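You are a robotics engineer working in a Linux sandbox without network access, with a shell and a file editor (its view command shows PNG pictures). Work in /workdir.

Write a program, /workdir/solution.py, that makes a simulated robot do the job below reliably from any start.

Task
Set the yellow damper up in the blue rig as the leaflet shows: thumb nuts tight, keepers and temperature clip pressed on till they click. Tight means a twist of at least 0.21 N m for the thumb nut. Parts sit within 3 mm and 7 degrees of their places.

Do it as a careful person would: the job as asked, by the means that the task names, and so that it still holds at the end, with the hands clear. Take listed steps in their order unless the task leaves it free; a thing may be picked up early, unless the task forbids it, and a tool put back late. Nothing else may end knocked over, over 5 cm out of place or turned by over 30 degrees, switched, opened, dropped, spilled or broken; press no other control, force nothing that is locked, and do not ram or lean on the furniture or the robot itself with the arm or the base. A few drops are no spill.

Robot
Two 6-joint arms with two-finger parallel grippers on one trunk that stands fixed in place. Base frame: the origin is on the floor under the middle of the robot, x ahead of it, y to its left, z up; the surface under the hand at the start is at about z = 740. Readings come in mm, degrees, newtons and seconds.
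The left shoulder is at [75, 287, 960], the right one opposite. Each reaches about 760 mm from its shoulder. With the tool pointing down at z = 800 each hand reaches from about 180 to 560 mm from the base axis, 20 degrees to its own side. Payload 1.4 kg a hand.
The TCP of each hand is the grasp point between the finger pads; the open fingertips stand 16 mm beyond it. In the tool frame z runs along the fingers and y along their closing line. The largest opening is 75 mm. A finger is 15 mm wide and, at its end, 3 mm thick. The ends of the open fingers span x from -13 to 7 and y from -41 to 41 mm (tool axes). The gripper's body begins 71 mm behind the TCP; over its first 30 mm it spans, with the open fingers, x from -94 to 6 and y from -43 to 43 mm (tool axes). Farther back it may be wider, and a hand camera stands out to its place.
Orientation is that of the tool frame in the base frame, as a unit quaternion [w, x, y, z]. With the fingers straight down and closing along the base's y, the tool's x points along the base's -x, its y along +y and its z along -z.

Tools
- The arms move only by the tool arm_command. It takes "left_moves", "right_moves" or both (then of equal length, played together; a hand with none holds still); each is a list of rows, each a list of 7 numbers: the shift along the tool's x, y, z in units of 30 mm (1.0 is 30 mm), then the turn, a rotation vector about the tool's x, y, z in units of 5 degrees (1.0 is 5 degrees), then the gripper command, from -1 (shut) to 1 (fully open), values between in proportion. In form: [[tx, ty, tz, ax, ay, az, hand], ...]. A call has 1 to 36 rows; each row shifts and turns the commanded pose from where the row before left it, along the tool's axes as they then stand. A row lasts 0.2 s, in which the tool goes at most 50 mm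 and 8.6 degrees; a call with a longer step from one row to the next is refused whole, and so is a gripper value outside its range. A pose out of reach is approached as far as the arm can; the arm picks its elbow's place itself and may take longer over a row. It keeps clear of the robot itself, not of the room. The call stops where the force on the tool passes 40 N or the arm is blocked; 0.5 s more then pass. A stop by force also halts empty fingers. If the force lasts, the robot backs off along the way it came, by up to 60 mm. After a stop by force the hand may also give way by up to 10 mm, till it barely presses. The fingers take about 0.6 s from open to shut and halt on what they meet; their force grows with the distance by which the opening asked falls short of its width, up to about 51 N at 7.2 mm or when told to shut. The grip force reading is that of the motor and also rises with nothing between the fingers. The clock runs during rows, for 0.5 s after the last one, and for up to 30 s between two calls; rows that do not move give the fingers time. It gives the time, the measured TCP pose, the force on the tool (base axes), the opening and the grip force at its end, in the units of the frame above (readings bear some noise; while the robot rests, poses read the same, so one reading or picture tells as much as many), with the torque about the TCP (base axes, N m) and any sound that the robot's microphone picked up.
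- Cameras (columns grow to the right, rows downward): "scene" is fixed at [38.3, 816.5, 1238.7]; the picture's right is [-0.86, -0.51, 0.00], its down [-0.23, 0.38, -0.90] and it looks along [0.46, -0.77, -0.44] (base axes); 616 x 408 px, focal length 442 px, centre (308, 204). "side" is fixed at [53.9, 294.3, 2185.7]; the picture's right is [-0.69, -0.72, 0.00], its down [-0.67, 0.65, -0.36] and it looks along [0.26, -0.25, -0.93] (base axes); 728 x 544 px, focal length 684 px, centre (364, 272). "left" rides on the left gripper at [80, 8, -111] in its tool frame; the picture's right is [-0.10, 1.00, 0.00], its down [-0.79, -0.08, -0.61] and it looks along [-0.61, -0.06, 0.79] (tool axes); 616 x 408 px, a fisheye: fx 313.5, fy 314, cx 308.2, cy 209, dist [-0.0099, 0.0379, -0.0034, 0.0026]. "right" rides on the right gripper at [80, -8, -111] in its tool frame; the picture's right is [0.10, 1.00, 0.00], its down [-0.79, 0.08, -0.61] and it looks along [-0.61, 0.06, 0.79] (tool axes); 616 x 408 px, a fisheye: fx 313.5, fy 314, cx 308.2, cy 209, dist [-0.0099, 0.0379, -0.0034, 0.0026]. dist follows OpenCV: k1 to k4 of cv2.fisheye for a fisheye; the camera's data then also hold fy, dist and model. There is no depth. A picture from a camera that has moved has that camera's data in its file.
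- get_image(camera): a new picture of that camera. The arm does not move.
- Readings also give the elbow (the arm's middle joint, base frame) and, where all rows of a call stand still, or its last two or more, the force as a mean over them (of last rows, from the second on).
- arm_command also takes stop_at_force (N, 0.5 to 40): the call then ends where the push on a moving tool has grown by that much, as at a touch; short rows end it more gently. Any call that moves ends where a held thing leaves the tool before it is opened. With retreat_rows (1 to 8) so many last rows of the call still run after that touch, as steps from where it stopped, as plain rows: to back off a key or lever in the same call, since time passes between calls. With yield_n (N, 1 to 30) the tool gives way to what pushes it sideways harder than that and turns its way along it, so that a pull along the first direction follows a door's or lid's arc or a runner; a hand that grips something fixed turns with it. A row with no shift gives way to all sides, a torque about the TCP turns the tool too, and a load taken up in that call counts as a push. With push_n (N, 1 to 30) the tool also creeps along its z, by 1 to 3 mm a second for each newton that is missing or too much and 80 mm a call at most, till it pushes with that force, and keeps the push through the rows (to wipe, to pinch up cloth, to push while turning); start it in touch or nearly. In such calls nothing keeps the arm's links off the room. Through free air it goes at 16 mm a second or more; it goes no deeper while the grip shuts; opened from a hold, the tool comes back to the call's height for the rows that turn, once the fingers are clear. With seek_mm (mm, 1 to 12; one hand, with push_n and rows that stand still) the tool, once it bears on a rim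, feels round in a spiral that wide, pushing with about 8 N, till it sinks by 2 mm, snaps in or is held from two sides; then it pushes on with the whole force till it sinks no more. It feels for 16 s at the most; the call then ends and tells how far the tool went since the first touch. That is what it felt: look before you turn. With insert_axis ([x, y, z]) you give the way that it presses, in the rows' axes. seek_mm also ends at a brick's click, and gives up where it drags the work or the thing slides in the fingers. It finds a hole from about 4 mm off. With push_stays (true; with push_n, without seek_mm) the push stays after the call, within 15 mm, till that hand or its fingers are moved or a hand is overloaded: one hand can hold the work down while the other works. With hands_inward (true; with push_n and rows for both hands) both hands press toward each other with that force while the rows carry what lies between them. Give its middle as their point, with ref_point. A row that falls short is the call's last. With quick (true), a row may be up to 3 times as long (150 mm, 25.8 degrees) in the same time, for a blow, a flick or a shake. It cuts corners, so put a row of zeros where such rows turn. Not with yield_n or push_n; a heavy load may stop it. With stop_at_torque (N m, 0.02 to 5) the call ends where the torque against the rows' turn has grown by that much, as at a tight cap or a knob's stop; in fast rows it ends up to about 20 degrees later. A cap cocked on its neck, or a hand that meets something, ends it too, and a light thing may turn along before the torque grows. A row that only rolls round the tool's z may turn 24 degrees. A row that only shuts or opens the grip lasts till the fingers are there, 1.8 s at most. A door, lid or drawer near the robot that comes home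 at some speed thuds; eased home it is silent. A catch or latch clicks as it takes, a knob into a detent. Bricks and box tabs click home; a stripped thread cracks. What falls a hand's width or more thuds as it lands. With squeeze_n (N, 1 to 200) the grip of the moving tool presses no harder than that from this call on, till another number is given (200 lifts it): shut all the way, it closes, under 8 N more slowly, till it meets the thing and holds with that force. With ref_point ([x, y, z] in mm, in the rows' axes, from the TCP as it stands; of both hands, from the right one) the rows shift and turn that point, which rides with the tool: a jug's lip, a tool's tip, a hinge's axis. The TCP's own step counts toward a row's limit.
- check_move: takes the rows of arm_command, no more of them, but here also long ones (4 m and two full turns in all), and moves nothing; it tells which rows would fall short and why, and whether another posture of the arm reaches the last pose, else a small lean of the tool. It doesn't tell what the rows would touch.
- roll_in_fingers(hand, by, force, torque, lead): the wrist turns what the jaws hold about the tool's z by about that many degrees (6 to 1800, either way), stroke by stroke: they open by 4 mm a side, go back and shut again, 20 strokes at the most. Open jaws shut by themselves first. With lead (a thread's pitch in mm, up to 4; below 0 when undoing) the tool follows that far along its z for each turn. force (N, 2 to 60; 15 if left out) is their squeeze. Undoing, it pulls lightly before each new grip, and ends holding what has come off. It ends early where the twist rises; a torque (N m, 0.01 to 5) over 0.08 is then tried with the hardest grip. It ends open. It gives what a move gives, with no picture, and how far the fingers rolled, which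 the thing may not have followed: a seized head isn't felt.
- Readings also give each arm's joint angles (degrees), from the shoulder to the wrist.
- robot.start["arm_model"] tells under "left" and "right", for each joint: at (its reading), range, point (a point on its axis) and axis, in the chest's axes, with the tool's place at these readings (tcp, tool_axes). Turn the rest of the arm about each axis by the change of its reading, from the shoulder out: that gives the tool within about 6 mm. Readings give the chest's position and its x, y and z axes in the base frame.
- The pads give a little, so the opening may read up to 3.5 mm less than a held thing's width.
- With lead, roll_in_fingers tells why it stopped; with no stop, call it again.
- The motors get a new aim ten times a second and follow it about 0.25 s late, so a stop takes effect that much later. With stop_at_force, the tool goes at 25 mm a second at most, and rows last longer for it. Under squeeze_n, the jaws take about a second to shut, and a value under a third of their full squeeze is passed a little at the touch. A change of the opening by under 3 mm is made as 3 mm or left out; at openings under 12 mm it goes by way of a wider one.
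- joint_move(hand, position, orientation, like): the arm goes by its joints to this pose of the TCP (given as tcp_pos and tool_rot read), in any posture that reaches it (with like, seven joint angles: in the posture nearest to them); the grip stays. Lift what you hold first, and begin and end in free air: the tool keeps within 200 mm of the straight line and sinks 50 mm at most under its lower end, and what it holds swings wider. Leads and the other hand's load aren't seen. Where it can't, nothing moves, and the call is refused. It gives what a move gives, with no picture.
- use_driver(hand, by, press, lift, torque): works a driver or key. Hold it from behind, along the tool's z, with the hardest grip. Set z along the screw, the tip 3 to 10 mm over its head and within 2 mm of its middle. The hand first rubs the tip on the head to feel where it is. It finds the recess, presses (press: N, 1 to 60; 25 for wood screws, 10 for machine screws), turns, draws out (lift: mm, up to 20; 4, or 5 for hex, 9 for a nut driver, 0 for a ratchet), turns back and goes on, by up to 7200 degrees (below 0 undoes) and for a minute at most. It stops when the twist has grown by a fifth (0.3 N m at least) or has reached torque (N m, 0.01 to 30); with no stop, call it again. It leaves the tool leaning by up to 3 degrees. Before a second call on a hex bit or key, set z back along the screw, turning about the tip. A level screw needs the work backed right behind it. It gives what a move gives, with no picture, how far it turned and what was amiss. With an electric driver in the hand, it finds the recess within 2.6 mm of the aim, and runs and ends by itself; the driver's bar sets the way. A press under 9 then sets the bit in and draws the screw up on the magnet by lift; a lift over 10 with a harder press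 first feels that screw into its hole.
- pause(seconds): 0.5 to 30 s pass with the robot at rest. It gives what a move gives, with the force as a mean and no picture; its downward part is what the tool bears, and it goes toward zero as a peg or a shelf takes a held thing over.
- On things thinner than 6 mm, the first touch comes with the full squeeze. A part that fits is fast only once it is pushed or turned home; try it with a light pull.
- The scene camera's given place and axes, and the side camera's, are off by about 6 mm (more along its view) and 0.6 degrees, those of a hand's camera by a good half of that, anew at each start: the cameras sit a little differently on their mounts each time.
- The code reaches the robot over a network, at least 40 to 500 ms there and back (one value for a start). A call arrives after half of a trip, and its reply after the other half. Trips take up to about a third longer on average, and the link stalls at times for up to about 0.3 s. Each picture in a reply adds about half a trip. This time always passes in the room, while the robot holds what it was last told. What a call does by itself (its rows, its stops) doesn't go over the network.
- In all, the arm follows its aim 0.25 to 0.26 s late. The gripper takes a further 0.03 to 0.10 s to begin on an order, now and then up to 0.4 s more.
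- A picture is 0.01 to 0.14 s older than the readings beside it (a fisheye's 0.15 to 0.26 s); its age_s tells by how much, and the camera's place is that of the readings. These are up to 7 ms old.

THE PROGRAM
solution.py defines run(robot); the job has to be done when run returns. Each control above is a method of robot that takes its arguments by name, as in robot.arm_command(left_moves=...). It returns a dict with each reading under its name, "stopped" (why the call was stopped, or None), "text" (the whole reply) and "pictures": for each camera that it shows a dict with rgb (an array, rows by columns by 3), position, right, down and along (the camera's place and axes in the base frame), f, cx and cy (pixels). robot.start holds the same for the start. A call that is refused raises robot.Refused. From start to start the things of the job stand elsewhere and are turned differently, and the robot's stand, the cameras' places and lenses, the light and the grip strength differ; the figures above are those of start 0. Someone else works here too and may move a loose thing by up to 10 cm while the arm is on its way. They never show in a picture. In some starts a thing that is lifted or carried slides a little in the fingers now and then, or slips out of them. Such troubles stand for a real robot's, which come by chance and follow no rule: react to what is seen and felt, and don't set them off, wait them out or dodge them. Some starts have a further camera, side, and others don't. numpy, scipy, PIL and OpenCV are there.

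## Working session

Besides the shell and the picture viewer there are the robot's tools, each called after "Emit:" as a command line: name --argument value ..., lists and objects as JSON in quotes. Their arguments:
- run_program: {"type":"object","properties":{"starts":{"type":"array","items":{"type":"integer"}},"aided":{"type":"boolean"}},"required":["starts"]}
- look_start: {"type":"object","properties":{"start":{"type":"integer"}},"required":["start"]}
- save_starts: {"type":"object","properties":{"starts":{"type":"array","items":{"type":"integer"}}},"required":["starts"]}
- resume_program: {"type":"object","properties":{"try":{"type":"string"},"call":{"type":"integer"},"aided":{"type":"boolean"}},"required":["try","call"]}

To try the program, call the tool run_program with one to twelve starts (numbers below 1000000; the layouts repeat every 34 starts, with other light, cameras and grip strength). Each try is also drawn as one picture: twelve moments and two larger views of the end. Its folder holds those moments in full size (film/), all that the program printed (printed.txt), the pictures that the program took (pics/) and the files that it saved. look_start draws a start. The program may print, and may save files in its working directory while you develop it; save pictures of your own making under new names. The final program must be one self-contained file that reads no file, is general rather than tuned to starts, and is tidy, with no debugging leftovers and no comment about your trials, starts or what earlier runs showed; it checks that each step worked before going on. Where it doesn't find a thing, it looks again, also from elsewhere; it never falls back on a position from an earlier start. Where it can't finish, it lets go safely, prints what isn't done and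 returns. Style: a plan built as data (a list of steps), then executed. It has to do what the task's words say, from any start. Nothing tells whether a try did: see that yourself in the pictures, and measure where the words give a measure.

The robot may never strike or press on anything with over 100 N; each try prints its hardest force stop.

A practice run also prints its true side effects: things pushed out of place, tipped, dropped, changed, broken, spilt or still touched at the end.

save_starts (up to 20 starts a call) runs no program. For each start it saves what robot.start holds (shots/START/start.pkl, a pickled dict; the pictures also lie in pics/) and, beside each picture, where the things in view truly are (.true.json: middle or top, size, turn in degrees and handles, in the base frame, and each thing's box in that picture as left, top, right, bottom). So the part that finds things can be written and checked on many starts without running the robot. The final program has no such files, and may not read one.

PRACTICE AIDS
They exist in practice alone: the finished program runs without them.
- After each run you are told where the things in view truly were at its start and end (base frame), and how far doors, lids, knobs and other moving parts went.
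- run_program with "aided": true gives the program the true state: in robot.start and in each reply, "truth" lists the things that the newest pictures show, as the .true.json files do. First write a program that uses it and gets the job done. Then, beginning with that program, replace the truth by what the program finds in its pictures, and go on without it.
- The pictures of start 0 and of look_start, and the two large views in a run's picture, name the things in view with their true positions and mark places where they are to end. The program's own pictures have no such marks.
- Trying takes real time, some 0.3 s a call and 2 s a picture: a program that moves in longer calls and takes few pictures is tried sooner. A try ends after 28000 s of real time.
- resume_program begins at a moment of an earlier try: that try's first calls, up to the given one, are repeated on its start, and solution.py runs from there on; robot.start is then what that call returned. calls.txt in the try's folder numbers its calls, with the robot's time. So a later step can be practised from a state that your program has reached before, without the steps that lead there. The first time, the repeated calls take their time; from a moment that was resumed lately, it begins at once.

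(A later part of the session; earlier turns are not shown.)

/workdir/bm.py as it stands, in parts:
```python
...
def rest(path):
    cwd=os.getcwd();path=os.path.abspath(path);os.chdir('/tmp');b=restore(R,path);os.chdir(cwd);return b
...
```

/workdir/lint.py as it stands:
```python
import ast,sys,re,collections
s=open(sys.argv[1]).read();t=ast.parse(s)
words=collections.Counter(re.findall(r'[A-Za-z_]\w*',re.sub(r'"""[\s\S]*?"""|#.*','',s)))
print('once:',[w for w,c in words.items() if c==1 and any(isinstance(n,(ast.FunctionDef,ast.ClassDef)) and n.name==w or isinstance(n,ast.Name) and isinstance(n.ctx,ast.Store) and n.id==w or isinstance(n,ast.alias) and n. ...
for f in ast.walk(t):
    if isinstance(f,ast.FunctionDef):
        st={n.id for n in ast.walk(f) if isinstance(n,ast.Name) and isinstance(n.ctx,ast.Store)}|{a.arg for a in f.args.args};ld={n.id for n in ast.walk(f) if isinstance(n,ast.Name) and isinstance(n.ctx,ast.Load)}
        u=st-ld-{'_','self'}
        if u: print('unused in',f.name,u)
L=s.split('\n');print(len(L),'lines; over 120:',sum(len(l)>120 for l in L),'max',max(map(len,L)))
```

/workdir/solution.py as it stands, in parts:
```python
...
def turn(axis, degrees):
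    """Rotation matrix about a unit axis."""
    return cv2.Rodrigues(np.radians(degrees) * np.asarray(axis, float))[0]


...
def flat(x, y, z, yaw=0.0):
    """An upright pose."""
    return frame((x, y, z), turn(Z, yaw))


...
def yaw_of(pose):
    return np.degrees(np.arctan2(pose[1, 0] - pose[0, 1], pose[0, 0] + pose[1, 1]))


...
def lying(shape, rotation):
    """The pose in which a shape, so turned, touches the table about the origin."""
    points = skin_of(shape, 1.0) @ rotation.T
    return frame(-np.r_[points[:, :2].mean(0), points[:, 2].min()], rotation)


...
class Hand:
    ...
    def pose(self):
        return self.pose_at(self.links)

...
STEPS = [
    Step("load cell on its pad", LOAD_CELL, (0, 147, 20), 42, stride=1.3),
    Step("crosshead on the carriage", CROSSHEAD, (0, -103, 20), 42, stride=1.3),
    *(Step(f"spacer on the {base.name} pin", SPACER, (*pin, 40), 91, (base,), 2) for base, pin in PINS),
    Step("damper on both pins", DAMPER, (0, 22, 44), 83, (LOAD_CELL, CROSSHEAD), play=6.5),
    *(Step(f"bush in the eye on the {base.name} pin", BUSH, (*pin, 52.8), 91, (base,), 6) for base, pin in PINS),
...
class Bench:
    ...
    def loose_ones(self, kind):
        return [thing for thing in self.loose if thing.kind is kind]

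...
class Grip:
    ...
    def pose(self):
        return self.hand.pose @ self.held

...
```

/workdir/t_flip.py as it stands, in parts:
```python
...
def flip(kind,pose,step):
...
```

```bash
cd /workdir && cat v/bm49.txt | tail -3; python mk.py release && python lint.py solution.py; wc -l solution.py; cat > t_flip2.py <<'E'
import sys
sys.argv=[sys.argv[0],'none']
src=open('t_flip.py').read().split("if sys.argv[1]=='real'")[0]
exec(src)
for run,st,rolls in (('049_start119',4,(150,180,-120,90)),('049_start120',11,(90,180))):
    k=STEPS[st].kind;b=rest('runs/%s/c%d.pkl'%(run,st));old=b.loose_ones(k)[0];b.loose.remove(old)
    for r in rolls:
        R_=lying(k.shape,turn(Y,r));p=flat(*old.pose[:2,3],0,yaw_of(old.pose))@R_
        print(r,end=' ');flip(k,p,STEPS[st])
E
timeout 550 python t_flip2.py
```

```text
runs/049_start127 [565.   77.8] missing [] bad [] leaflet [(array([176.,  72.]), -2)]
runs/049_start130 [515.   77.8] missing [] bad [] leaflet [(array([189., -53.]), 0)]
runs/049_start131 [465.   27.8] missing [] bad [] leaflet [(array([178.,   8.]), -8)]
once: ['numpy', '__post_init__', 'run']
2376 lines; over 120: 0 max 120
2375 solution.py
150 damper  | l c177 p4 r-22 at [ 0 25 15] -> tilt 150 (-154,285) p4 r-22 falls 90 | l c105 p13 r26 at [-4 30 20] -> tilt 35 (-212,-60) p13 r-28 falls 29 | l c16 p-9 r-2 at [ 0 50 18] -> tilt 0 (0,22) p-8 r-32 50s
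180 damper  | l c196 p9 r24 at [ 1 25 15] -> tilt 126 (-206,-99) p8 r-29 falls 90 | l c126 p0 r-18 at [ 0 30 18] -> tilt 90 (-131,324) p0 r-18 falls 29 | l c12 p4 r22 at [ 0 55 19] -> tilt 0 (0,21) p4 r-8 29s
-120 damper  | l c130 p8 r32 at [ 4 30 18] -> tilt 53 (-207,-99) p8 r-34 falls 29 | l c21 p39 r5 at [-1 45 15] -> tilt 0 (0,21) p35 r-23 19s
90 damper  | l c126 p4 r-22 at [-4 30 17] -> tilt 90 (-163,288) p4 r-22 falls 29 | l c8 p-4 r22 at [ 0 35 19] -> tilt 0 (0,22) p-4 r-8 19s
90 sensor  | l c118 p0 r-17 at [ -5 -43  10] -> tilt 36 (-148,82) p0 r36 falls 0 | r c6 p35 r0 at [ 0  5 13] -> tilt 0 (-66,-8) p35 r0 30s
180 sensor  | l c208 p4 r20 at [  2 -43   3] -> tilt 126 (-234,58) p4 r-33 falls 90 | l c151 p9 r18 at [  5 -43  10] -> tilt 36 (-235,58) p8 r-35 falls 0 | r c6 p35 r0 at [ 0  5 13] -> tilt 0 (-66,-8) p35 r0 20s
```

Emit:
run_program --starts '[170,171,172,173,174,175,176,177,178,179,180,181]'

```text
start 170: the program ran to its end; ended at 2171 s after 1127 calls; force stops 0; side effects: none; picture: runs/051_start170/film.png
truly, at the start (base frame, mm): load cell middle [594.0, 312.0, 775.0], turned -65.0 degrees; crosshead block middle [373.0, -368.0, 775.0], turned 142.0 degrees; test damper middle [298.0, -68.0, 758.0], turned -89.0 degrees; eye spacer middle [378.0, 448.0, 746.0], turned 140.0 degrees; eye bush middle [646.0, 138.0, 753.0], turned 30.0 degrees; eye washer middle [413.0, 335.0, 760.0], turned -57.0 degrees; load weight middle [560.0, -331.0, 747.0], turned 106.0 degrees; eye spacer middle [398.0, -213.0, 746.0], turned -94.0 degrees; eye bush middle [413.0, -89.0, 753.0], turned -24.0 degrees; eye washer middle [446.0, 285.0, 760.0], turned -57.0 degrees; load weight middle [468.0, -519.0, 747.0], turned 161.0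 degrees; stroke sensor middle [350.0, -67.0, 748.0], turned -88.0 degrees; load saddle middle [723.0, -280.0, 762.0], turned 171.0 degrees; thumb nut middle [474.0, 434.0, 748.0], turned 126.0 degrees; sensor keeper middle [339.0, 119.0, 747.0], turned -66.0 degrees; thumb nut middle [629.0, -270.0, 748.0], turned 53.0 degrees
truly, at the end (base frame, mm): load cell middle [515.0, 156.0, 795.0], turned -91.0 degrees; crosshead block middle [515.0, -138.0, 795.0], turned -91.0 degrees; test damper middle [514.0, -1.0, 802.0], turned -90.0 degrees; eye spacer middle [514.0, 125.0, 786.0], turned 86.0 degrees; eye bush middle [513.0, 125.0, 806.0], turned -5.0 degrees; eye washer middle [514.0, 125.0, 821.0], turned 107.0 degrees; load weight middle [515.0, 6.0, 839.0], turned 111.0 degrees; eye spacer middle [516.0, -125.0, 786.0], turned -90.0 degrees; eye bush middle [515.0, -125.0, 806.0], turned -32.0 degrees; eye washer middle [515.0, -126.0, 821.0], turned -61.0 degrees; load weight middle [515.0, 6.0, 853.0], turned -144.0 degrees; stroke sensor middle [449.0, -31.0, 778.0], turned -90.0 degrees; load saddle middle [515.0, 5.0, 842.0], turned -90.0 degrees; thumb nut middle [514.0, 125.0, 831.0], turned -154.0 degrees; sensor keeper middle [449.0, 70.0, 790.0], turned -82.0 degrees; thumb nut middle [515.0, -125.0, 831.0], turned 153.0 degrees
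done: load cell on its pad
done: crosshead on the carriage
done: spacer on the load cell pin
done: spacer on the crosshead pin
done: damper on both pins
done: bush in the eye on the load cell pin
done: bush in the eye on the crosshead pin
done: washer on the load cell pin
done: washer on the crosshead pin
done: thumb nut tight on the load cell pin
done: thumb nut tight on the crosshead pin
done: sensor on its studs
done: keeper on the left stud
done: keeper on the right stud
done: temperature clip on the green band
done: saddle on its posts
done: first weight on the saddle
done: second weight on the saddle

start 171: the program ran to its end; ended at 2251 s after 1114 calls; force stops 0; side effects: none; picture: runs/051_start171/film.png
truly, at the start (base frame, mm): load cell middle [503.0, 507.0, 775.0], turned -8.0 degrees; crosshead block middle [469.0, -169.0, 775.0], turned 36.0 degrees; test damper middle [212.0, 187.0, 758.0], turned -84.0 degrees; eye spacer middle [218.0, 497.0, 746.0], turned 36.0 degrees; eye bush middle [537.0, 346.0, 753.0], turned 174.0 degrees; eye washer middle [391.0, 565.0, 760.0], turned -103.0 degrees; load weight middle [242.0, -22.0, 747.0], turned 162.0 degrees; eye spacer middle [217.0, -108.0, 746.0], turned -10.0 degrees; eye bush middle [517.0, 146.0, 753.0], turned -39.0 degrees; eye washer middle [378.0, 506.0, 760.0], turned -103.0 degrees; load weight middle [518.0, -27.0, 747.0], turned -176.0 degrees; stroke sensor middle [277.0, 175.0, 748.0], turned -91.0 degrees; load saddle middle [313.0, -168.0, 762.0], turned 23.0 degrees; thumb nut middle [244.0, 582.0, 748.0], turned 120.0 degrees; sensor keeper middle [220.0, 360.0, 747.0], turned -107.0 degrees; thumb nut middle [579.0, -61.0, 748.0], turned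 103.0 degrees
truly, at the end (base frame, mm): load cell middle [415.0, 356.0, 795.0], turned -91.0 degrees; crosshead block middle [415.0, 62.0, 795.0], turned -89.0 degrees; test damper middle [414.0, 199.0, 802.0], turned -90.0 degrees; eye spacer middle [415.0, 325.0, 786.0], turned 85.0 degrees; eye bush middle [414.0, 325.0, 806.0], turned -122.0 degrees; eye washer middle [415.0, 325.0, 821.0], turned -148.0 degrees; load weight middle [415.0, 205.0, 839.0], turned -98.0 degrees; eye spacer middle [414.0, 75.0, 786.0], turned -145.0 degrees; eye bush middle [414.0, 75.0, 806.0], turned -87.0 degrees; eye washer middle [415.0, 75.0, 821.0], turned -89.0 degrees; load weight middle [415.0, 206.0, 853.0], turned -176.0 degrees; stroke sensor middle [349.0, 170.0, 778.0], turned -90.0 degrees; load saddle middle [415.0, 205.0, 842.0], turned 90.0 degrees; thumb nut middle [414.0, 325.0, 831.0], turned 175.0 degrees; sensor keeper middle [349.0, 270.0, 790.0], turned 41.0 degrees; thumb nut middle [415.0, 75.0, 831.0], turned -124.0 degrees
done: load cell on its pad
done: crosshead on the carriage
done: spacer on the load cell pin
done: spacer on the crosshead pin
done: damper on both pins
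done: bush in the eye on the load cell pin
done: bush in the eye on the crosshead pin
done: washer on the load cell pin
done: washer on the crosshead pin
done: thumb nut tight on the load cell pin
done: thumb nut tight on the crosshead pin
done: sensor on its studs
done: keeper on the left stud
done: keeper on the right stud
done: temperature clip on the green band
saddle on its posts: something is in the hand's way
done: saddle on its posts
done: first weight on the saddle
done: second weight on the saddle

start 172: the program ran to its end; ended at 2360 s after 1293 calls; force stops 0; side effects: none; picture: runs/051_start172/film.png
truly, at the start (base frame, mm): load cell middle [674.0, 417.0, 775.0], turned 93.0 degrees; crosshead block middle [560.0, -320.0, 775.0], turned -103.0 degrees; test damper middle [344.0, 127.0, 758.0], turned 96.0 degrees; eye spacer middle [573.0, 545.0, 746.0], turned 60.0 degrees; eye bush middle [362.0, 377.0, 753.0], turned 10.0 degrees; eye washer middle [468.0, 428.0, 760.0], turned -114.0 degrees; load weight middle [653.0, -98.0, 747.0], turned 83.0 degrees; eye spacer middle [484.0, -292.0, 746.0], turned 97.0 degrees; eye bush middle [359.0, -54.0, 753.0], turned 70.0 degrees; eye washer middle [443.0, 373.0, 760.0], turned -114.0 degrees; load weight middle [395.0, -405.0, 747.0], turned 116.0 degrees; stroke sensor middle [427.0, 37.0, 748.0], turned -80.0 degrees; load saddle middle [644.0, -252.0, 762.0], turned -156.0 degrees; thumb nut middle [404.0, 537.0, 748.0], turned -90.0 degrees; sensor keeper middle [342.0, 492.0, 747.0], turned -162.0 degrees; thumb nut middle [349.0, -132.0, 748.0], turned 157.0 degrees
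truly, at the end (base frame, mm): load cell middle [564.0, 256.0, 795.0], turned -92.0 degrees; crosshead block middle [565.0, -38.0, 795.0], turned -89.0 degrees; test damper middle [564.0, 100.0, 802.0], turned -89.0 degrees; eye spacer middle [563.0, 225.0, 786.0], turned 31.0 degrees; eye bush middle [563.0, 225.0, 806.0], turned -62.0 degrees; eye washer middle [563.0, 225.0, 821.0], turned -62.0 degrees; load weight middle [564.0, 106.0, 839.0], turned 172.0 degrees; eye spacer middle [565.0, -25.0, 786.0], turned 131.0 degrees; eye bush middle [565.0, -26.0, 806.0], turned 25.0 degrees; eye washer middle [565.0, -25.0, 821.0], turned 104.0 degrees; load weight middle [564.0, 105.0, 853.0], turned 131.0 degrees; stroke sensor middle [499.0, 70.0, 778.0], turned -90.0 degrees; load saddle middle [565.0, 105.0, 842.0], turned -90.0 degrees; thumb nut middle [563.0, 225.0, 831.0], turned -47.0 degrees; sensor keeper middle [499.0, 170.0, 790.0], turned 58.0 degrees; thumb nut middle [565.0, -25.0, 831.0], turned -170.0 degrees
done: load cell on its pad
done: crosshead on the carriage
done: spacer on the load cell pin
done: spacer on the crosshead pin
done: damper on both pins
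done: bush in the eye on the load cell pin
done: bush in the eye on the crosshead pin
done: washer on the load cell pin
done: washer on the crosshead pin
done: thumb nut tight on the load cell pin
done: thumb nut tight on the crosshead pin
done: sensor on its studs
done: keeper on the left stud
done: keeper on the right stud
temperature clip on the green band: something is in the hand's way
done: temperature clip on the green band
done: saddle on its posts
done: first weight on the saddle
done: second weight on the saddle

start 173: the program ran to its end; ended at 2228 s after 1179 calls; force stops 0; side effects: none; picture: runs/051_start173/film.png
truly, at the start (base frame, mm): load cell middle [613.0, 519.0, 775.0], turned 141.0 degrees; crosshead block middle [599.0, -228.0, 775.0], turned -57.0 degrees; test damper middle [221.0, 187.0, 758.0], turned -92.0 degrees; eye spacer middle [273.0, 405.0, 746.0], turned -61.0 degrees; eye bush middle [210.0, 473.0, 753.0], turned 127.0 degrees; eye washer middle [430.0, 537.0, 760.0], turned -100.0 degrees; load weight middle [390.0, -275.0, 747.0], turned -82.0 degrees; eye spacer middle [239.0, -30.0, 746.0], turned -97.0 degrees; eye bush middle [335.0, -2.0, 753.0], turned -54.0 degrees; eye washer middle [420.0, 478.0, 760.0], turned -100.0 degrees; load weight middle [459.0, -142.0, 747.0], turned -12.0 degrees; stroke sensor middle [291.0, 195.0, 748.0], turned -99.0 degrees; load saddle middle [599.0, -103.0, 762.0], turned -62.0 degrees; thumb nut middle [333.0, 477.0, 748.0], turned -49.0 degrees; sensor keeper middle [292.0, 543.0, 747.0], turned 107.0 degrees; thumb nut middle [335.0, -147.0, 748.0], turned 122.0 degrees
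truly, at the end (base frame, mm): load cell middle [465.0, 356.0, 795.0], turned -91.0 degrees; crosshead block middle [465.0, 63.0, 795.0], turned -90.0 degrees; test damper middle [464.0, 199.0, 802.0], turned -90.0 degrees; eye spacer middle [464.0, 325.0, 786.0], turned -121.0 degrees; eye bush middle [464.0, 325.0, 806.0], turned -153.0 degrees; eye washer middle [464.0, 326.0, 821.0], turned -84.0 degrees; load weight middle [465.0, 204.0, 853.0], turned -87.0 degrees; eye spacer middle [466.0, 75.0, 786.0], turned -176.0 degrees; eye bush middle [465.0, 75.0, 806.0], turned -32.0 degrees; eye washer middle [465.0, 75.0, 821.0], turned 129.0 degrees; load weight middle [464.0, 204.0, 839.0], turned 29.0 degrees; stroke sensor middle [399.0, 170.0, 778.0], turned -90.0 degrees; load saddle middle [465.0, 204.0, 842.0], turned -90.0 degrees; thumb nut middle [464.0, 325.0, 831.0], turned 1.0 degrees; sensor keeper middle [399.0, 270.0, 790.0], turned 42.0 degrees; thumb nut middle [465.0, 75.0, 831.0], turned -92.0 degrees
done: load cell on its pad
done: crosshead on the carriage
done: spacer on the load cell pin
done: spacer on the crosshead pin
done: damper on both pins
bush in the eye on the load cell pin: it isn't where it was
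done: bush in the eye on the load cell pin
done: bush in the eye on the crosshead pin
done: washer on the load cell pin
done: washer on the crosshead pin
thumb nut tight on the load cell pin: stopped (left hand): the held thing left the tool; the commanded pose is now the measured one
done: thumb nut tight on the load cell pin
done: thumb nut tight on the crosshead pin
done: sensor on its studs
done: keeper on the left stud
done: keeper on the right stud
done: temperature clip on the green band
done: saddle on its posts
done: first weight on the saddle
done: second weight on the saddle

start 174: the program ran to its end; ended at 2388 s after 1224 calls; force stops 0; side effects: none; picture: runs/051_start174/film.png
truly, at the start (base frame, mm): load cell middle [586.0, 182.0, 775.0], turned 123.0 degrees; crosshead block middle [597.0, -144.0, 775.0], turned 78.0 degrees; test damper middle [227.0, -5.0, 758.0], turned -92.0 degrees; eye spacer middle [400.0, 450.0, 746.0], turned 178.0 degrees; eye bush middle [227.0, 225.0, 753.0], turned -61.0 degrees; eye washer middle [495.0, 429.0, 760.0], turned -88.0 degrees; load weight middle [387.0, -220.0, 747.0], turned -9.0 degrees; eye spacer middle [289.0, -100.0, 746.0], turned 4.0 degrees; eye bush middle [358.0, 12.0, 753.0], turned -79.0 degrees; eye washer middle [497.0, 369.0, 760.0], turned -88.0 degrees; load weight middle [269.0, -235.0, 747.0], turned 81.0 degrees; stroke sensor middle [295.0, 123.0, 748.0], turned -102.0 degrees; load saddle middle [539.0, -339.0, 762.0], turned -68.0 degrees; thumb nut middle [311.0, 354.0, 748.0], turned -142.0 degrees; sensor keeper middle [454.0, 585.0, 747.0], turned 17.0 degrees; thumb nut middle [457.0, -242.0, 748.0], turned -175.0 degrees
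truly, at the end (base frame, mm): load cell middle [465.0, 256.0, 795.0], turned -90.0 degrees; crosshead block middle [464.0, -38.0, 795.0], turned -89.0 degrees; test damper middle [465.0, 100.0, 802.0], turned -90.0 degrees; eye spacer middle [465.0, 225.0, 786.0], turned 140.0 degrees; eye bush middle [465.0, 225.0, 806.0], turned 57.0 degrees; eye washer middle [466.0, 225.0, 821.0], turned -138.0 degrees; load weight middle [465.0, 105.0, 839.0], turned 39.0 degrees; eye spacer middle [464.0, -25.0, 786.0], turned -25.0 degrees; eye bush middle [464.0, -25.0, 806.0], turned -91.0 degrees; eye washer middle [464.0, -26.0, 821.0], turned 115.0 degrees; load weight middle [465.0, 106.0, 853.0], turned 140.0 degrees; stroke sensor middle [399.0, 70.0, 778.0], turned -90.0 degrees; load saddle middle [465.0, 105.0, 842.0], turned -90.0 degrees; thumb nut middle [465.0, 225.0, 831.0], turned -100.0 degrees; sensor keeper middle [399.0, 170.0, 790.0], turned -98.0 degrees; thumb nut middle [464.0, -25.0, 831.0], turned -34.0 degrees
done: load cell on its pad
done: crosshead on the carriage
done: spacer on the load cell pin
done: spacer on the crosshead pin
done: damper on both pins
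done: bush in the eye on the load cell pin
done: bush in the eye on the crosshead pin
done: washer on the load cell pin
done: washer on the crosshead pin
done: thumb nut tight on the load cell pin
done: thumb nut tight on the crosshead pin
done: sensor on its studs
done: keeper on the left stud
keeper on the right stud: it isn't where it was
done: keeper on the right stud
done: temperature clip on the green band
done: saddle on its posts
first weight on the saddle: stopped (right hand): the held thing left the tool; the commanded pose is now the measured one
done: first weight on the saddle
done: second weight on the saddle

start 175: the program ran to its end; ended at 2264 s after 1215 calls; force stops 0; side effects: none; picture: runs/051_start175/film.png
truly, at the start (base frame, mm): load cell middle [722.0, 308.0, 775.0], turned -149.0 degrees; crosshead block middle [327.0, -314.0, 775.0], turned -56.0 degrees; test damper middle [312.0, -5.0, 758.0], turned -96.0 degrees; eye spacer middle [327.0, 318.0, 746.0], turned 74.0 degrees; eye bush middle [647.0, 75.0, 753.0], turned 164.0 degrees; eye washer middle [421.0, 330.0, 760.0], turned -90.0 degrees; load weight middle [467.0, -537.0, 747.0], turned 97.0 degrees; eye spacer middle [418.0, -405.0, 746.0], turned -67.0 degrees; eye bush middle [288.0, -198.0, 753.0], turned 138.0 degrees; eye washer middle [422.0, 270.0, 760.0], turned -90.0 degrees; load weight middle [606.0, -457.0, 747.0], turned -43.0 degrees; stroke sensor middle [399.0, -56.0, 748.0], turned -89.0 degrees; load saddle middle [438.0, -318.0, 762.0], turned -117.0 degrees; thumb nut middle [497.0, 340.0, 748.0], turned 148.0 degrees; sensor keeper middle [279.0, 176.0, 747.0], turned 65.0 degrees; thumb nut middle [247.0, -88.0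, 748.0], turned 175.0 degrees
truly, at the end (base frame, mm): load cell middle [514.0, 156.0, 795.0], turned -92.0 degrees; crosshead block middle [514.0, -137.0, 795.0], turned -89.0 degrees; test damper middle [513.0, 0.0, 802.0], turned -90.0 degrees; eye spacer middle [513.0, 125.0, 786.0], turned 8.0 degrees; eye bush middle [513.0, 125.0, 806.0], turned 147.0 degrees; eye washer middle [513.0, 125.0, 821.0], turned 115.0 degrees; load weight middle [515.0, 4.0, 853.0], turned 152.0 degrees; eye spacer middle [514.0, -125.0, 786.0], turned -26.0 degrees; eye bush middle [514.0, -125.0, 806.0], turned 89.0 degrees; eye washer middle [514.0, -125.0, 821.0], turned -63.0 degrees; load weight middle [514.0, 5.0, 839.0], turned 3.0 degrees; stroke sensor middle [449.0, -30.0, 778.0], turned -90.0 degrees; load saddle middle [515.0, 5.0, 842.0], turned -90.0 degrees; thumb nut middle [514.0, 125.0, 831.0], turned -122.0 degrees; sensor keeper middle [449.0, 70.0, 790.0], turned 53.0 degrees; thumb nut middle [514.0, -125.0, 831.0], turned 178.0 degrees
load cell on its pad: stopped in row 6 (left hand): the held thing left the tool; the commanded pose is now the measured one
done: load cell on its pad
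done: crosshead on the carriage
done: spacer on the load cell pin
done: spacer on the crosshead pin
done: damper on both pins
done: bush in the eye on the load cell pin
done: bush in the eye on the crosshead pin
done: washer on the load cell pin
done: washer on the crosshead pin
done: thumb nut tight on the load cell pin
done: thumb nut tight on the crosshead pin
sensor on its studs: stopped in row 6 (right hand): the held thing left the tool; the commanded pose is now the measured one
done: sensor on its studs
done: keeper on the left stud
done: keeper on the right stud
done: temperature clip on the green band
done: saddle on its posts
done: first weight on the saddle
done: second weight on the saddle

start 176: the program ran to its end; ended at 2300 s after 1236 calls; force stops 0; side effects: none; picture: runs/051_start176/film.png
truly, at the start (base frame, mm): load cell middle [658.0, 495.0, 775.0], turned 91.0 degrees; crosshead block middle [494.0, -315.0, 775.0], turned 174.0 degrees; test damper middle [372.0, 131.0, 758.0], turned -95.0 degrees; eye spacer middle [342.0, 468.0, 746.0], turned 122.0 degrees; eye bush middle [431.0, 319.0, 753.0], turned -178.0 degrees; eye washer middle [566.0, 485.0, 760.0], turned -78.0 degrees; load weight middle [411.0, -190.0, 747.0], turned 78.0 degrees; eye spacer middle [426.0, -86.0, 746.0], turned 143.0 degrees; eye bush middle [400.0, -353.0, 753.0], turned -84.0 degrees; eye washer middle [579.0, 426.0, 760.0], turned -78.0 degrees; load weight middle [340.0, -111.0, 747.0], turned -102.0 degrees; stroke sensor middle [435.0, 104.0, 748.0], turned -85.0 degrees; load saddle middle [671.0, -154.0, 762.0], turned -37.0 degrees; thumb nut middle [302.0, 87.0, 748.0], turned 58.0 degrees; sensor keeper middle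 [567.0, 543.0, 747.0], turned -163.0 degrees; thumb nut middle [526.0, -209.0, 748.0], turned 79.0 degrees
truly, at the end (base frame, mm): load cell middle [564.0, 306.0, 795.0], turned -92.0 degrees; crosshead block middle [564.0, 12.0, 795.0], turned -89.0 degrees; test damper middle [564.0, 150.0, 802.0], turned -90.0 degrees; eye spacer middle [563.0, 275.0, 786.0], turned 51.0 degrees; eye bush middle [563.0, 276.0, 806.0], turned 148.0 degrees; eye washer middle [563.0, 275.0, 821.0], turned -113.0 degrees; load weight middle [565.0, 155.0, 853.0], turned 123.0 degrees; eye spacer middle [564.0, 25.0, 786.0], turned 159.0 degrees; eye bush middle [564.0, 25.0, 806.0], turned -2.0 degrees; eye washer middle [564.0, 24.0, 821.0], turned -150.0 degrees; load weight middle [565.0, 156.0, 839.0], turned -57.0 degrees; stroke sensor middle [499.0, 120.0, 778.0], turned -90.0 degrees; load saddle middle [565.0, 155.0, 842.0], turned 90.0 degrees; thumb nut middle [563.0, 275.0, 831.0], turned -176.0 degrees; sensor keeper middle [499.0, 220.0, 790.0], turned 82.0 degrees; thumb nut middle [564.0, 25.0, 831.0], turned 167.0 degrees
done: load cell on its pad
done: crosshead on the carriage
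done: spacer on the load cell pin
done: spacer on the crosshead pin
done: damper on both pins
done: bush in the eye on the load cell pin
done: bush in the eye on the crosshead pin
done: washer on the load cell pin
done: washer on the crosshead pin
done: thumb nut tight on the load cell pin
done: thumb nut tight on the crosshead pin
done: sensor on its studs
done: keeper on the left stud
done: keeper on the right stud
done: temperature clip on the green band
done: saddle on its posts
done: first weight on the saddle
done: second weight on the saddle

start 177: the program ran to its end; ended at 1986 s after 992 calls; force stops 0; side effects: none; picture: runs/051_start177/film.png
truly, at the start (base frame, mm): load cell middle [263.0, 429.0, 775.0], turned 10.0 degrees; crosshead block middle [301.0, -230.0, 775.0], turned 15.0 degrees; test damper middle [263.0, 76.0, 758.0], turned -91.0 degrees; eye spacer middle [268.0, 269.0, 746.0], turned 179.0 degrees; eye bush middle [533.0, 386.0, 753.0], turned -2.0 degrees; eye washer middle [472.0, 461.0, 760.0], turned -93.0 degrees; load weight middle [476.0, -254.0, 747.0], turned 84.0 degrees; eye spacer middle [204.0, 192.0, 746.0], turned 18.0 degrees; eye bush middle [330.0, -61.0, 753.0], turned 157.0 degrees; eye washer middle [469.0, 401.0, 760.0], turned -93.0 degrees; load weight middle [406.0, -343.0, 747.0], turned 131.0 degrees; stroke sensor middle [346.0, 142.0, 748.0], turned -90.0 degrees; load saddle middle [568.0, -305.0, 762.0], turned 19.0 degrees; thumb nut middle [562.0, 272.0, 748.0], turned -151.0 degrees; sensor keeper middle [683.0, 378.0, 747.0], turned -79.0 degrees; thumb nut middle [270.0, -151.0, 748.0], turned 25.0 degrees
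truly, at the end (base frame, mm): load cell middle [464.0, 256.0, 795.0], turned -91.0 degrees; crosshead block middle [465.0, -37.0, 795.0], turned -90.0 degrees; test damper middle [465.0, 100.0, 802.0], turned -90.0 degrees; eye spacer middle [464.0, 225.0, 786.0], turned -130.0 degrees; eye bush middle [464.0, 225.0, 806.0], turned -92.0 degrees; eye washer middle [463.0, 225.0, 821.0], turned 153.0 degrees; load weight middle [464.0, 105.0, 839.0], turned 123.0 degrees; eye spacer middle [464.0, -25.0, 786.0], turned -128.0 degrees; eye bush middle [464.0, -25.0, 806.0], turned 115.0 degrees; eye washer middle [464.0, -25.0, 821.0], turned -151.0 degrees; load weight middle [465.0, 105.0, 853.0], turned 151.0 degrees; stroke sensor middle [399.0, 70.0, 778.0], turned -90.0 degrees; load saddle middle [465.0, 105.0, 842.0], turned 90.0 degrees; thumb nut middle [464.0, 225.0, 831.0], turned -49.0 degrees; sensor keeper middle [399.0, 170.0, 790.0], turned -85.0 degrees; thumb nut middle [465.0, -25.0, 831.0], turned 78.0 degrees
done: load cell on its pad
done: crosshead on the carriage
done: spacer on the load cell pin
done: spacer on the crosshead pin
done: damper on both pins
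done: bush in the eye on the load cell pin
done: bush in the eye on the crosshead pin
done: washer on the load cell pin
done: washer on the crosshead pin
done: thumb nut tight on the load cell pin
done: thumb nut tight on the crosshead pin
done: sensor on its studs
done: keeper on the left stud
done: keeper on the right stud
done: temperature clip on the green band
done: saddle on its posts
done: first weight on the saddle
done: second weight on the saddle

start 178: the program ran to its end; ended at 2198 s after 1109 calls; force stops 1, the hardest at 40 N; side effects: none; picture: runs/051_start178/film.png
truly, at the start (base frame, mm): load cell middle [494.0, 589.0, 775.0], turned 154.0 degrees; crosshead block middle [665.0, -170.0, 775.0], turned 36.0 degrees; test damper middle [278.0, 255.0, 758.0], turned -90.0 degrees; eye spacer middle [407.0, 306.0, 746.0], turned 84.0 degrees; eye bush middle [600.0, 404.0, 753.0], turned 133.0 degrees; eye washer middle [443.0, 504.0, 760.0], turned -89.0 degrees; load weight middle [321.0, -65.0, 747.0], turned -12.0 degrees; eye spacer middle [392.0, -35.0, 746.0], turned 103.0 degrees; eye bush middle [607.0, 44.0, 753.0], turned -14.0 degrees; eye washer middle [444.0, 444.0, 760.0], turned -89.0 degrees; load weight middle [428.0, -265.0, 747.0], turned 155.0 degrees; stroke sensor middle [351.0, 121.0, 748.0], turned -78.0 degrees; load saddle middle [338.0, -179.0, 762.0], turned 116.0 degrees; thumb nut middle [540.0, 442.0, 748.0], turned 116.0 degrees; sensor keeper middle [314.0, 509.0, 747.0], turned 157.0 degrees; thumb nut middle [297.0, -257.0, 748.0], turned -111.0 degrees
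truly, at the end (base frame, mm): load cell middle [515.0, 306.0, 795.0], turned -91.0 degrees; crosshead block middle [515.0, 13.0, 795.0], turned -90.0 degrees; test damper middle [515.0, 150.0, 802.0], turned -90.0 degrees; eye spacer middle [514.0, 275.0, 786.0], turned 88.0 degrees; eye bush middle [513.0, 275.0, 806.0], turned 34.0 degrees; eye washer middle [514.0, 275.0, 821.0], turned -89.0 degrees; load weight middle [515.0, 156.0, 839.0], turned 37.0 degrees; eye spacer middle [516.0, 25.0, 786.0], turned 122.0 degrees; eye bush middle [515.0, 25.0, 806.0], turned -50.0 degrees; eye washer middle [515.0, 25.0, 821.0], turned -168.0 degrees; load weight middle [516.0, 155.0, 853.0], turned -120.0 degrees; stroke sensor middle [449.0, 120.0, 778.0], turned -90.0 degrees; load saddle middle [515.0, 155.0, 842.0], turned 90.0 degrees; thumb nut middle [514.0, 275.0, 831.0], turned -145.0 degrees; sensor keeper middle [449.0, 220.0, 790.0], turned 92.0 degrees; thumb nut middle [515.0, 25.0, 831.0], turned 27.0 degrees
done: load cell on its pad
done: crosshead on the carriage
done: spacer on the load cell pin
done: spacer on the crosshead pin
done: damper on both pins
done: bush in the eye on the load cell pin
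done: bush in the eye on the crosshead pin
done: washer on the load cell pin
done: washer on the crosshead pin
done: thumb nut tight on the load cell pin
done: thumb nut tight on the crosshead pin
done: sensor on its studs
done: keeper on the left stud
done: keeper on the right stud
done: temperature clip on the green band
done: saddle on its posts
done: first weight on the saddle
done: second weight on the saddle

start 179: the program ran to its end; ended at 2676 s after 1185 calls; force stops 0; side effects: none; picture: runs/051_start179/film.png
truly, at the start (base frame, mm): load cell middle [544.0, 409.0, 775.0], turned 47.0 degrees; crosshead block middle [583.0, -273.0, 775.0], turned 167.0 degrees; test damper middle [250.0, -24.0, 758.0], turned -90.0 degrees; eye spacer middle [552.0, 309.0, 746.0], turned -138.0 degrees; eye bush middle [358.0, 282.0, 753.0], turned -169.0 degrees; eye washer middle [377.0, 405.0, 760.0], turned -70.0 degrees; load weight middle [313.0, -199.0, 747.0], turned 5.0 degrees; eye spacer middle [273.0, -295.0, 746.0], turned -57.0 degrees; eye bush middle [226.0, -397.0, 753.0], turned -144.0 degrees; eye washer middle [398.0, 348.0, 760.0], turned -70.0 degrees; load weight middle [507.0, -359.0, 747.0], turned 158.0 degrees; stroke sensor middle [329.0, -19.0, 748.0], turned -78.0 degrees; load saddle middle [397.0, -303.0, 762.0], turned -22.0 degrees; thumb nut middle [333.0, 476.0, 748.0], turned 130.0 degrees; sensor keeper middle [274.0, 358.0, 747.0], turned 128.0 degrees; thumb nut middle [233.0, -232.0, 748.0], turned -13.0 degrees
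truly, at the end (base frame, mm): load cell middle [465.0, 206.0, 795.0], turned -91.0 degrees; crosshead block middle [465.0, -88.0, 795.0], turned -90.0 degrees; test damper middle [465.0, 49.0, 802.0], turned -90.0 degrees; eye spacer middle [465.0, 175.0, 786.0], turned -152.0 degrees; eye bush middle [465.0, 174.0, 806.0], turned 131.0 degrees; eye washer middle [465.0, 175.0, 821.0], turned -66.0 degrees; load weight middle [465.0, 54.0, 839.0], turned 46.0 degrees; eye spacer middle [465.0, -75.0, 786.0], turned -88.0 degrees; eye bush middle [465.0, -76.0, 806.0], turned -157.0 degrees; eye washer middle [465.0, -75.0, 821.0], turned -154.0 degrees; load weight middle [464.0, 55.0, 853.0], turned -148.0 degrees; stroke sensor middle [399.0, 20.0, 778.0], turned -90.0 degrees; load saddle middle [465.0, 55.0, 842.0], turned 90.0 degrees; thumb nut middle [465.0, 175.0, 831.0], turned 166.0 degrees; sensor keeper middle [399.0, 120.0, 790.0], turned 3.0 degrees; thumb nut middle [465.0, -75.0, 831.0], turned -60.0 degrees
done: load cell on its pad
done: crosshead on the carriage
done: spacer on the load cell pin
spacer on the crosshead pin: it isn't where it was
done: spacer on the crosshead pin
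done: damper on both pins
done: bush in the eye on the load cell pin
done: bush in the eye on the crosshead pin
done: washer on the load cell pin
done: washer on the crosshead pin
done: thumb nut tight on the load cell pin
done: thumb nut tight on the crosshead pin
done: sensor on its studs
done: keeper on the left stud
done: keeper on the right stud
done: temperature clip on the green band
done: saddle on its posts
done: first weight on the saddle
done: second weight on the saddle

start 180: the program ran to its end; ended at 2405 s after 1268 calls; force stops 1, the hardest at 40 N; side effects: none; picture: runs/051_start180/film.png
truly, at the start (base frame, mm): load cell middle [662.0, 389.0, 775.0], turned -37.0 degrees; crosshead block middle [550.0, -446.0, 775.0], turned 104.0 degrees; test damper middle [258.0, -36.0, 758.0], turned -94.0 degrees; eye spacer middle [316.0, 426.0, 746.0], turned 97.0 degrees; eye bush middle [418.0, 279.0, 753.0], turned 147.0 degrees; eye washer middle [324.0, 252.0, 760.0], turned -85.0 degrees; load weight middle [285.0, -478.0, 747.0], turned -168.0 degrees; eye spacer middle [552.0, -300.0, 746.0], turned -69.0 degrees; eye bush middle [373.0, -308.0, 753.0], turned 58.0 degrees; eye washer middle [330.0, 193.0, 760.0], turned -85.0 degrees; load weight middle [237.0, -341.0, 747.0], turned -102.0 degrees; stroke sensor middle [332.0, 39.0, 748.0], turned 82.0 degrees; load saddle middle [413.0, -441.0, 762.0], turned 160.0 degrees; thumb nut middle [316.0, 334.0, 748.0], turned -65.0 degrees; sensor keeper middle [512.0, 331.0, 747.0], turned -97.0 degrees; thumb nut middle [338.0, -204.0, 748.0], turned 122.0 degrees
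truly, at the end (base frame, mm): load cell middle [465.0, 156.0, 795.0], turned -91.0 degrees; crosshead block middle [465.0, -137.0, 795.0], turned -90.0 degrees; test damper middle [464.0, -1.0, 802.0], turned -90.0 degrees; eye spacer middle [464.0, 125.0, 786.0], turned 17.0 degrees; eye bush middle [463.0, 125.0, 806.0], turned 90.0 degrees; eye washer middle [463.0, 125.0, 821.0], turned -2.0 degrees; load weight middle [465.0, 6.0, 853.0], turned -53.0 degrees; eye spacer middle [465.0, -125.0, 786.0], turned -41.0 degrees; eye bush middle [465.0, -125.0, 806.0], turned 118.0 degrees; eye washer middle [465.0, -125.0, 821.0], turned -155.0 degrees; load weight middle [465.0, 5.0, 839.0], turned 94.0 degrees; stroke sensor middle [399.0, -30.0, 778.0], turned -90.0 degrees; load saddle middle [465.0, 5.0, 842.0], turned -90.0 degrees; thumb nut middle [465.0, -125.0, 831.0], turned -151.0 degrees; sensor keeper middle [399.0, 70.0, 790.0], turned -176.0 degrees; thumb nut middle [464.0, 125.0, 831.0], turned -79.0 degrees
done: load cell on its pad
done: crosshead on the carriage
done: spacer on the load cell pin
done: spacer on the crosshead pin
done: damper on both pins
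done: bush in the eye on the load cell pin
done: bush in the eye on the crosshead pin
done: washer on the load cell pin
done: washer on the crosshead pin
thumb nut tight on the load cell pin: stopped in row 6 (left hand): the held thing left the tool; the commanded pose is now the measured one
done: thumb nut tight on the load cell pin
thumb nut tight on the crosshead pin: stopped in row 1 (left hand): the force on the tool passed its limit at 40 N (the readings are from after the stop); the commanded pose is now the measured one
done: thumb nut tight on the crosshead pin
done: sensor on its studs
done: keeper on the left stud
done: keeper on the right stud
done: temperature clip on the green band
done: saddle on its posts
done: first weight on the saddle
done: second weight on the saddle

start 181: the program ran to its end; ended at 2144 s after 1118 calls; force stops 0; side effects: none; picture: runs/051_start181/film.png
truly, at the start (base frame, mm): load cell middle [645.0, 392.0, 775.0], turned -174.0 degrees; crosshead block middle [637.0, -204.0, 775.0], turned 64.0 degrees; test damper middle [245.0, 35.0, 758.0], turned -95.0 degrees; eye spacer middle [494.0, 411.0, 746.0], turned 8.0 degrees; eye bush middle [580.0, 190.0, 753.0], turned -27.0 degrees; eye washer middle [384.0, 398.0, 760.0], turned -84.0 degrees; load weight middle [257.0, -382.0, 747.0], turned 25.0 degrees; eye spacer middle [263.0, -170.0, 746.0], turned -80.0 degrees; eye bush middle [592.0, -342.0, 753.0], turned -174.0 degrees; eye washer middle [390.0, 339.0, 760.0], turned -84.0 degrees; load weight middle [405.0, -330.0, 747.0], turned 174.0 degrees; stroke sensor middle [336.0, 81.0, 748.0], turned -99.0 degrees; load saddle middle [517.0, -278.0, 762.0], turned 91.0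 degrees; thumb nut middle [311.0, 287.0, 748.0], turned 82.0 degrees; sensor keeper middle [258.0, 458.0, 747.0], turned 61.0 degrees; thumb nut middle [296.0, -282.0, 748.0], turned -103.0 degrees
truly, at the end (base frame, mm): load cell middle [465.0, 206.0, 795.0], turned -92.0 degrees; crosshead block middle [465.0, -88.0, 795.0], turned -91.0 degrees; test damper middle [464.0, 50.0, 802.0], turned -90.0 degrees; eye spacer middle [463.0, 176.0, 786.0], turned -25.0 degrees; eye bush middle [463.0, 175.0, 806.0], turned -92.0 degrees; eye washer middle [465.0, -75.0, 821.0], turned -66.0 degrees; load weight middle [465.0, 55.0, 853.0], turned 170.0 degrees; eye spacer middle [465.0, -75.0, 786.0], turned -131.0 degrees; eye bush middle [465.0, -75.0, 806.0], turned -152.0 degrees; eye washer middle [463.0, 175.0, 821.0], turned -129.0 degrees; load weight middle [464.0, 56.0, 839.0], turned -141.0 degrees; stroke sensor middle [399.0, 19.0, 778.0], turned -90.0 degrees; load saddle middle [465.0, 55.0, 842.0], turned 90.0 degrees; thumb nut middle [464.0, 175.0, 831.0], turned -150.0 degrees; sensor keeper middle [399.0, 120.0, 790.0], turned -57.0 degrees; thumb nut middle [465.0, -75.0, 831.0], turned -27.0 degrees
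done: load cell on its pad
done: crosshead on the carriage
done: spacer on the load cell pin
done: spacer on the crosshead pin
done: damper on both pins
done: bush in the eye on the load cell pin
done: bush in the eye on the crosshead pin
washer on the load cell pin: stopped in row 6 (left hand): the held thing left the tool; the commanded pose is now the measured one
done: washer on the load cell pin
done: washer on the crosshead pin
done: thumb nut tight on the load cell pin
done: thumb nut tight on the crosshead pin
done: sensor on its studs
done: keeper on the left stud
done: keeper on the right stud
done: temperature clip on the green band
done: saddle on its posts
done: first weight on the saddle
done: second weight on the saddle
```

```bash
cd /workdir && cp solution.py sol_051.py && rm -rf src_bak12 && cp -r src src_bak12 && ls runs/051_start170 runs/051_start170/film && python - <<'E'
import cv2
im=cv2.imread('runs/051_start170/film.png');print(im.shape)
E
```

```text
runs/051_start170:
calls.txt
film
film.png
pics
printed.txt
solution.py

runs/051_start170/film:
00_0s.png
01_50s.png
02_97s.png
03_204s.png
04_315s.png
05_495s.png
06_725s.png
07_904s.png
08_1114s.png
09_1451s.png
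10_1786s.png
11_2171s.png
(1000, 1280, 3)
```

View /workdir/runs/051_start180/film.png

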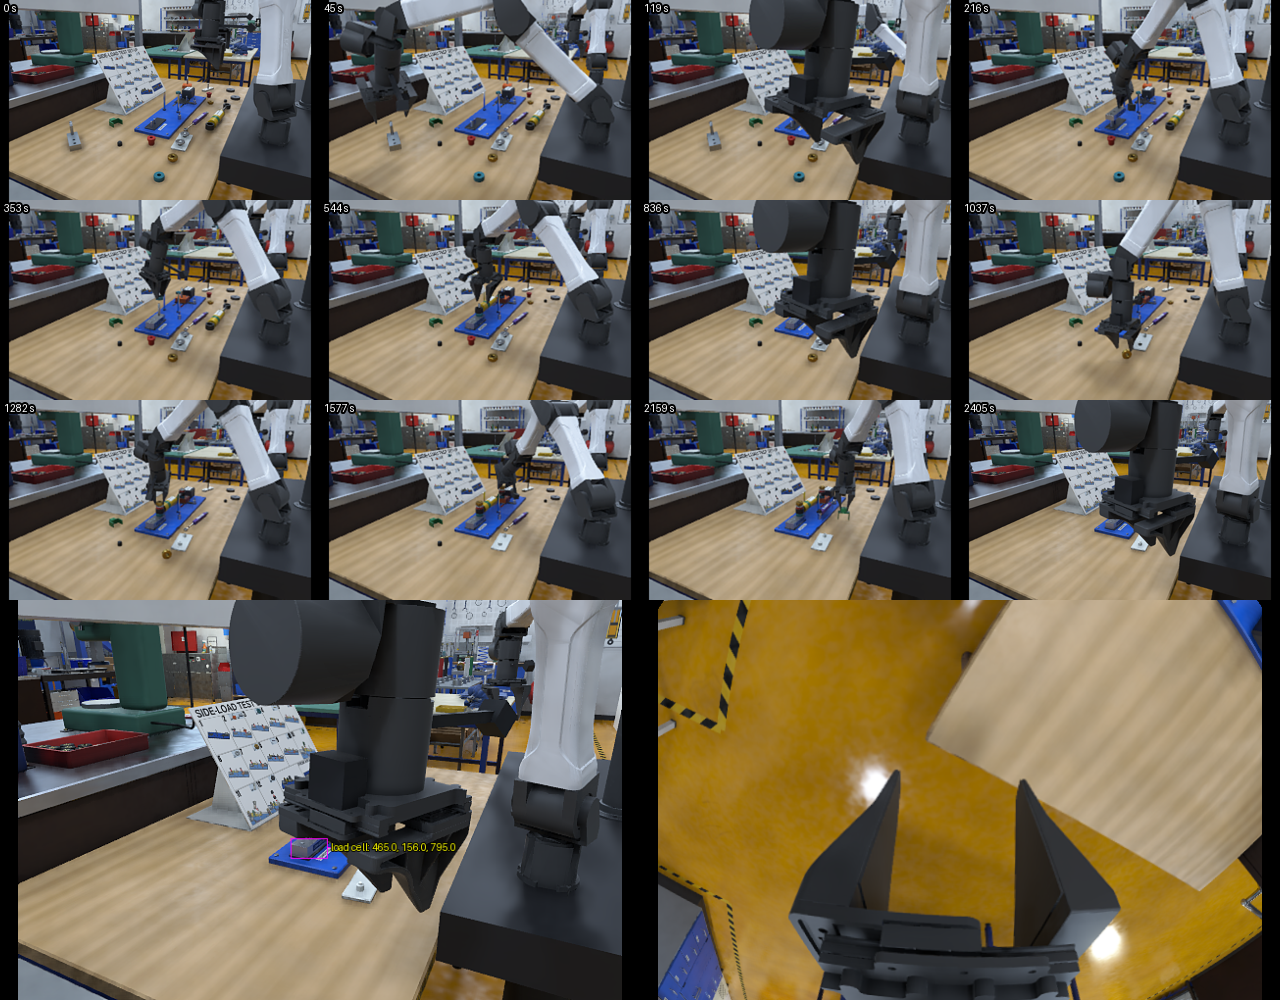

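```bash
cd /workdir && ls runs/051_start180/pics | wc -l; ls runs/051_start180/pics | tail -8; tail -5 runs/051_start180/calls.txt; grep -ci "snap\|click" runs/051_start1*/calls.txt
```

```text
268
941_right.json
941_right.png
974_right.json
974_right.png
982_left.json
982_left.png
995_left.json
995_left.png
1264 2395.0 s arm_command
1265 2396.2 s pause
1266 2396.3 s get_image
1267 2397.5 s joint_move
1268 2404.7 s arm_command
runs/051_start170/calls.txt:0
runs/051_start171/calls.txt:0
runs/051_start172/calls.txt:0
runs/051_start173/calls.txt:0
runs/051_start174/calls.txt:0
runs/051_start175/calls.txt:0
runs/051_start176/calls.txt:0
runs/051_start177/calls.txt:0
runs/051_start178/calls.txt:0
runs/051_start179/calls.txt:0
runs/051_start180/calls.txt:0
runs/051_start181/calls.txt:0
```

```bash
cd /workdir && cat > endv.py <<'E'
import sys,glob,cv2,numpy as np
ims=[]
for d in sorted(glob.glob('runs/%s_start*'%sys.argv[1])):
    fs=sorted([f for f in glob.glob(d+'/pics/*.png') if 'left' in f or 'right' in f],key=lambda f:int(f.split('/')[-1].split('_')[0]))
    im=cv2.imread(fs[-int(sys.argv[2])]);cv2.putText(im,d[-3:],(5,25),0,0.9,(0,0,255),2);ims.append(im)
while len(ims)%3: ims.append(ims[0]*0)
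cv2.imwrite('v/a.png',np.vstack([np.hstack(ims[i:i+3]) for i in range(0,len(ims),3)]))
E
python endv.py 051 1
```

```text
(no output)
```

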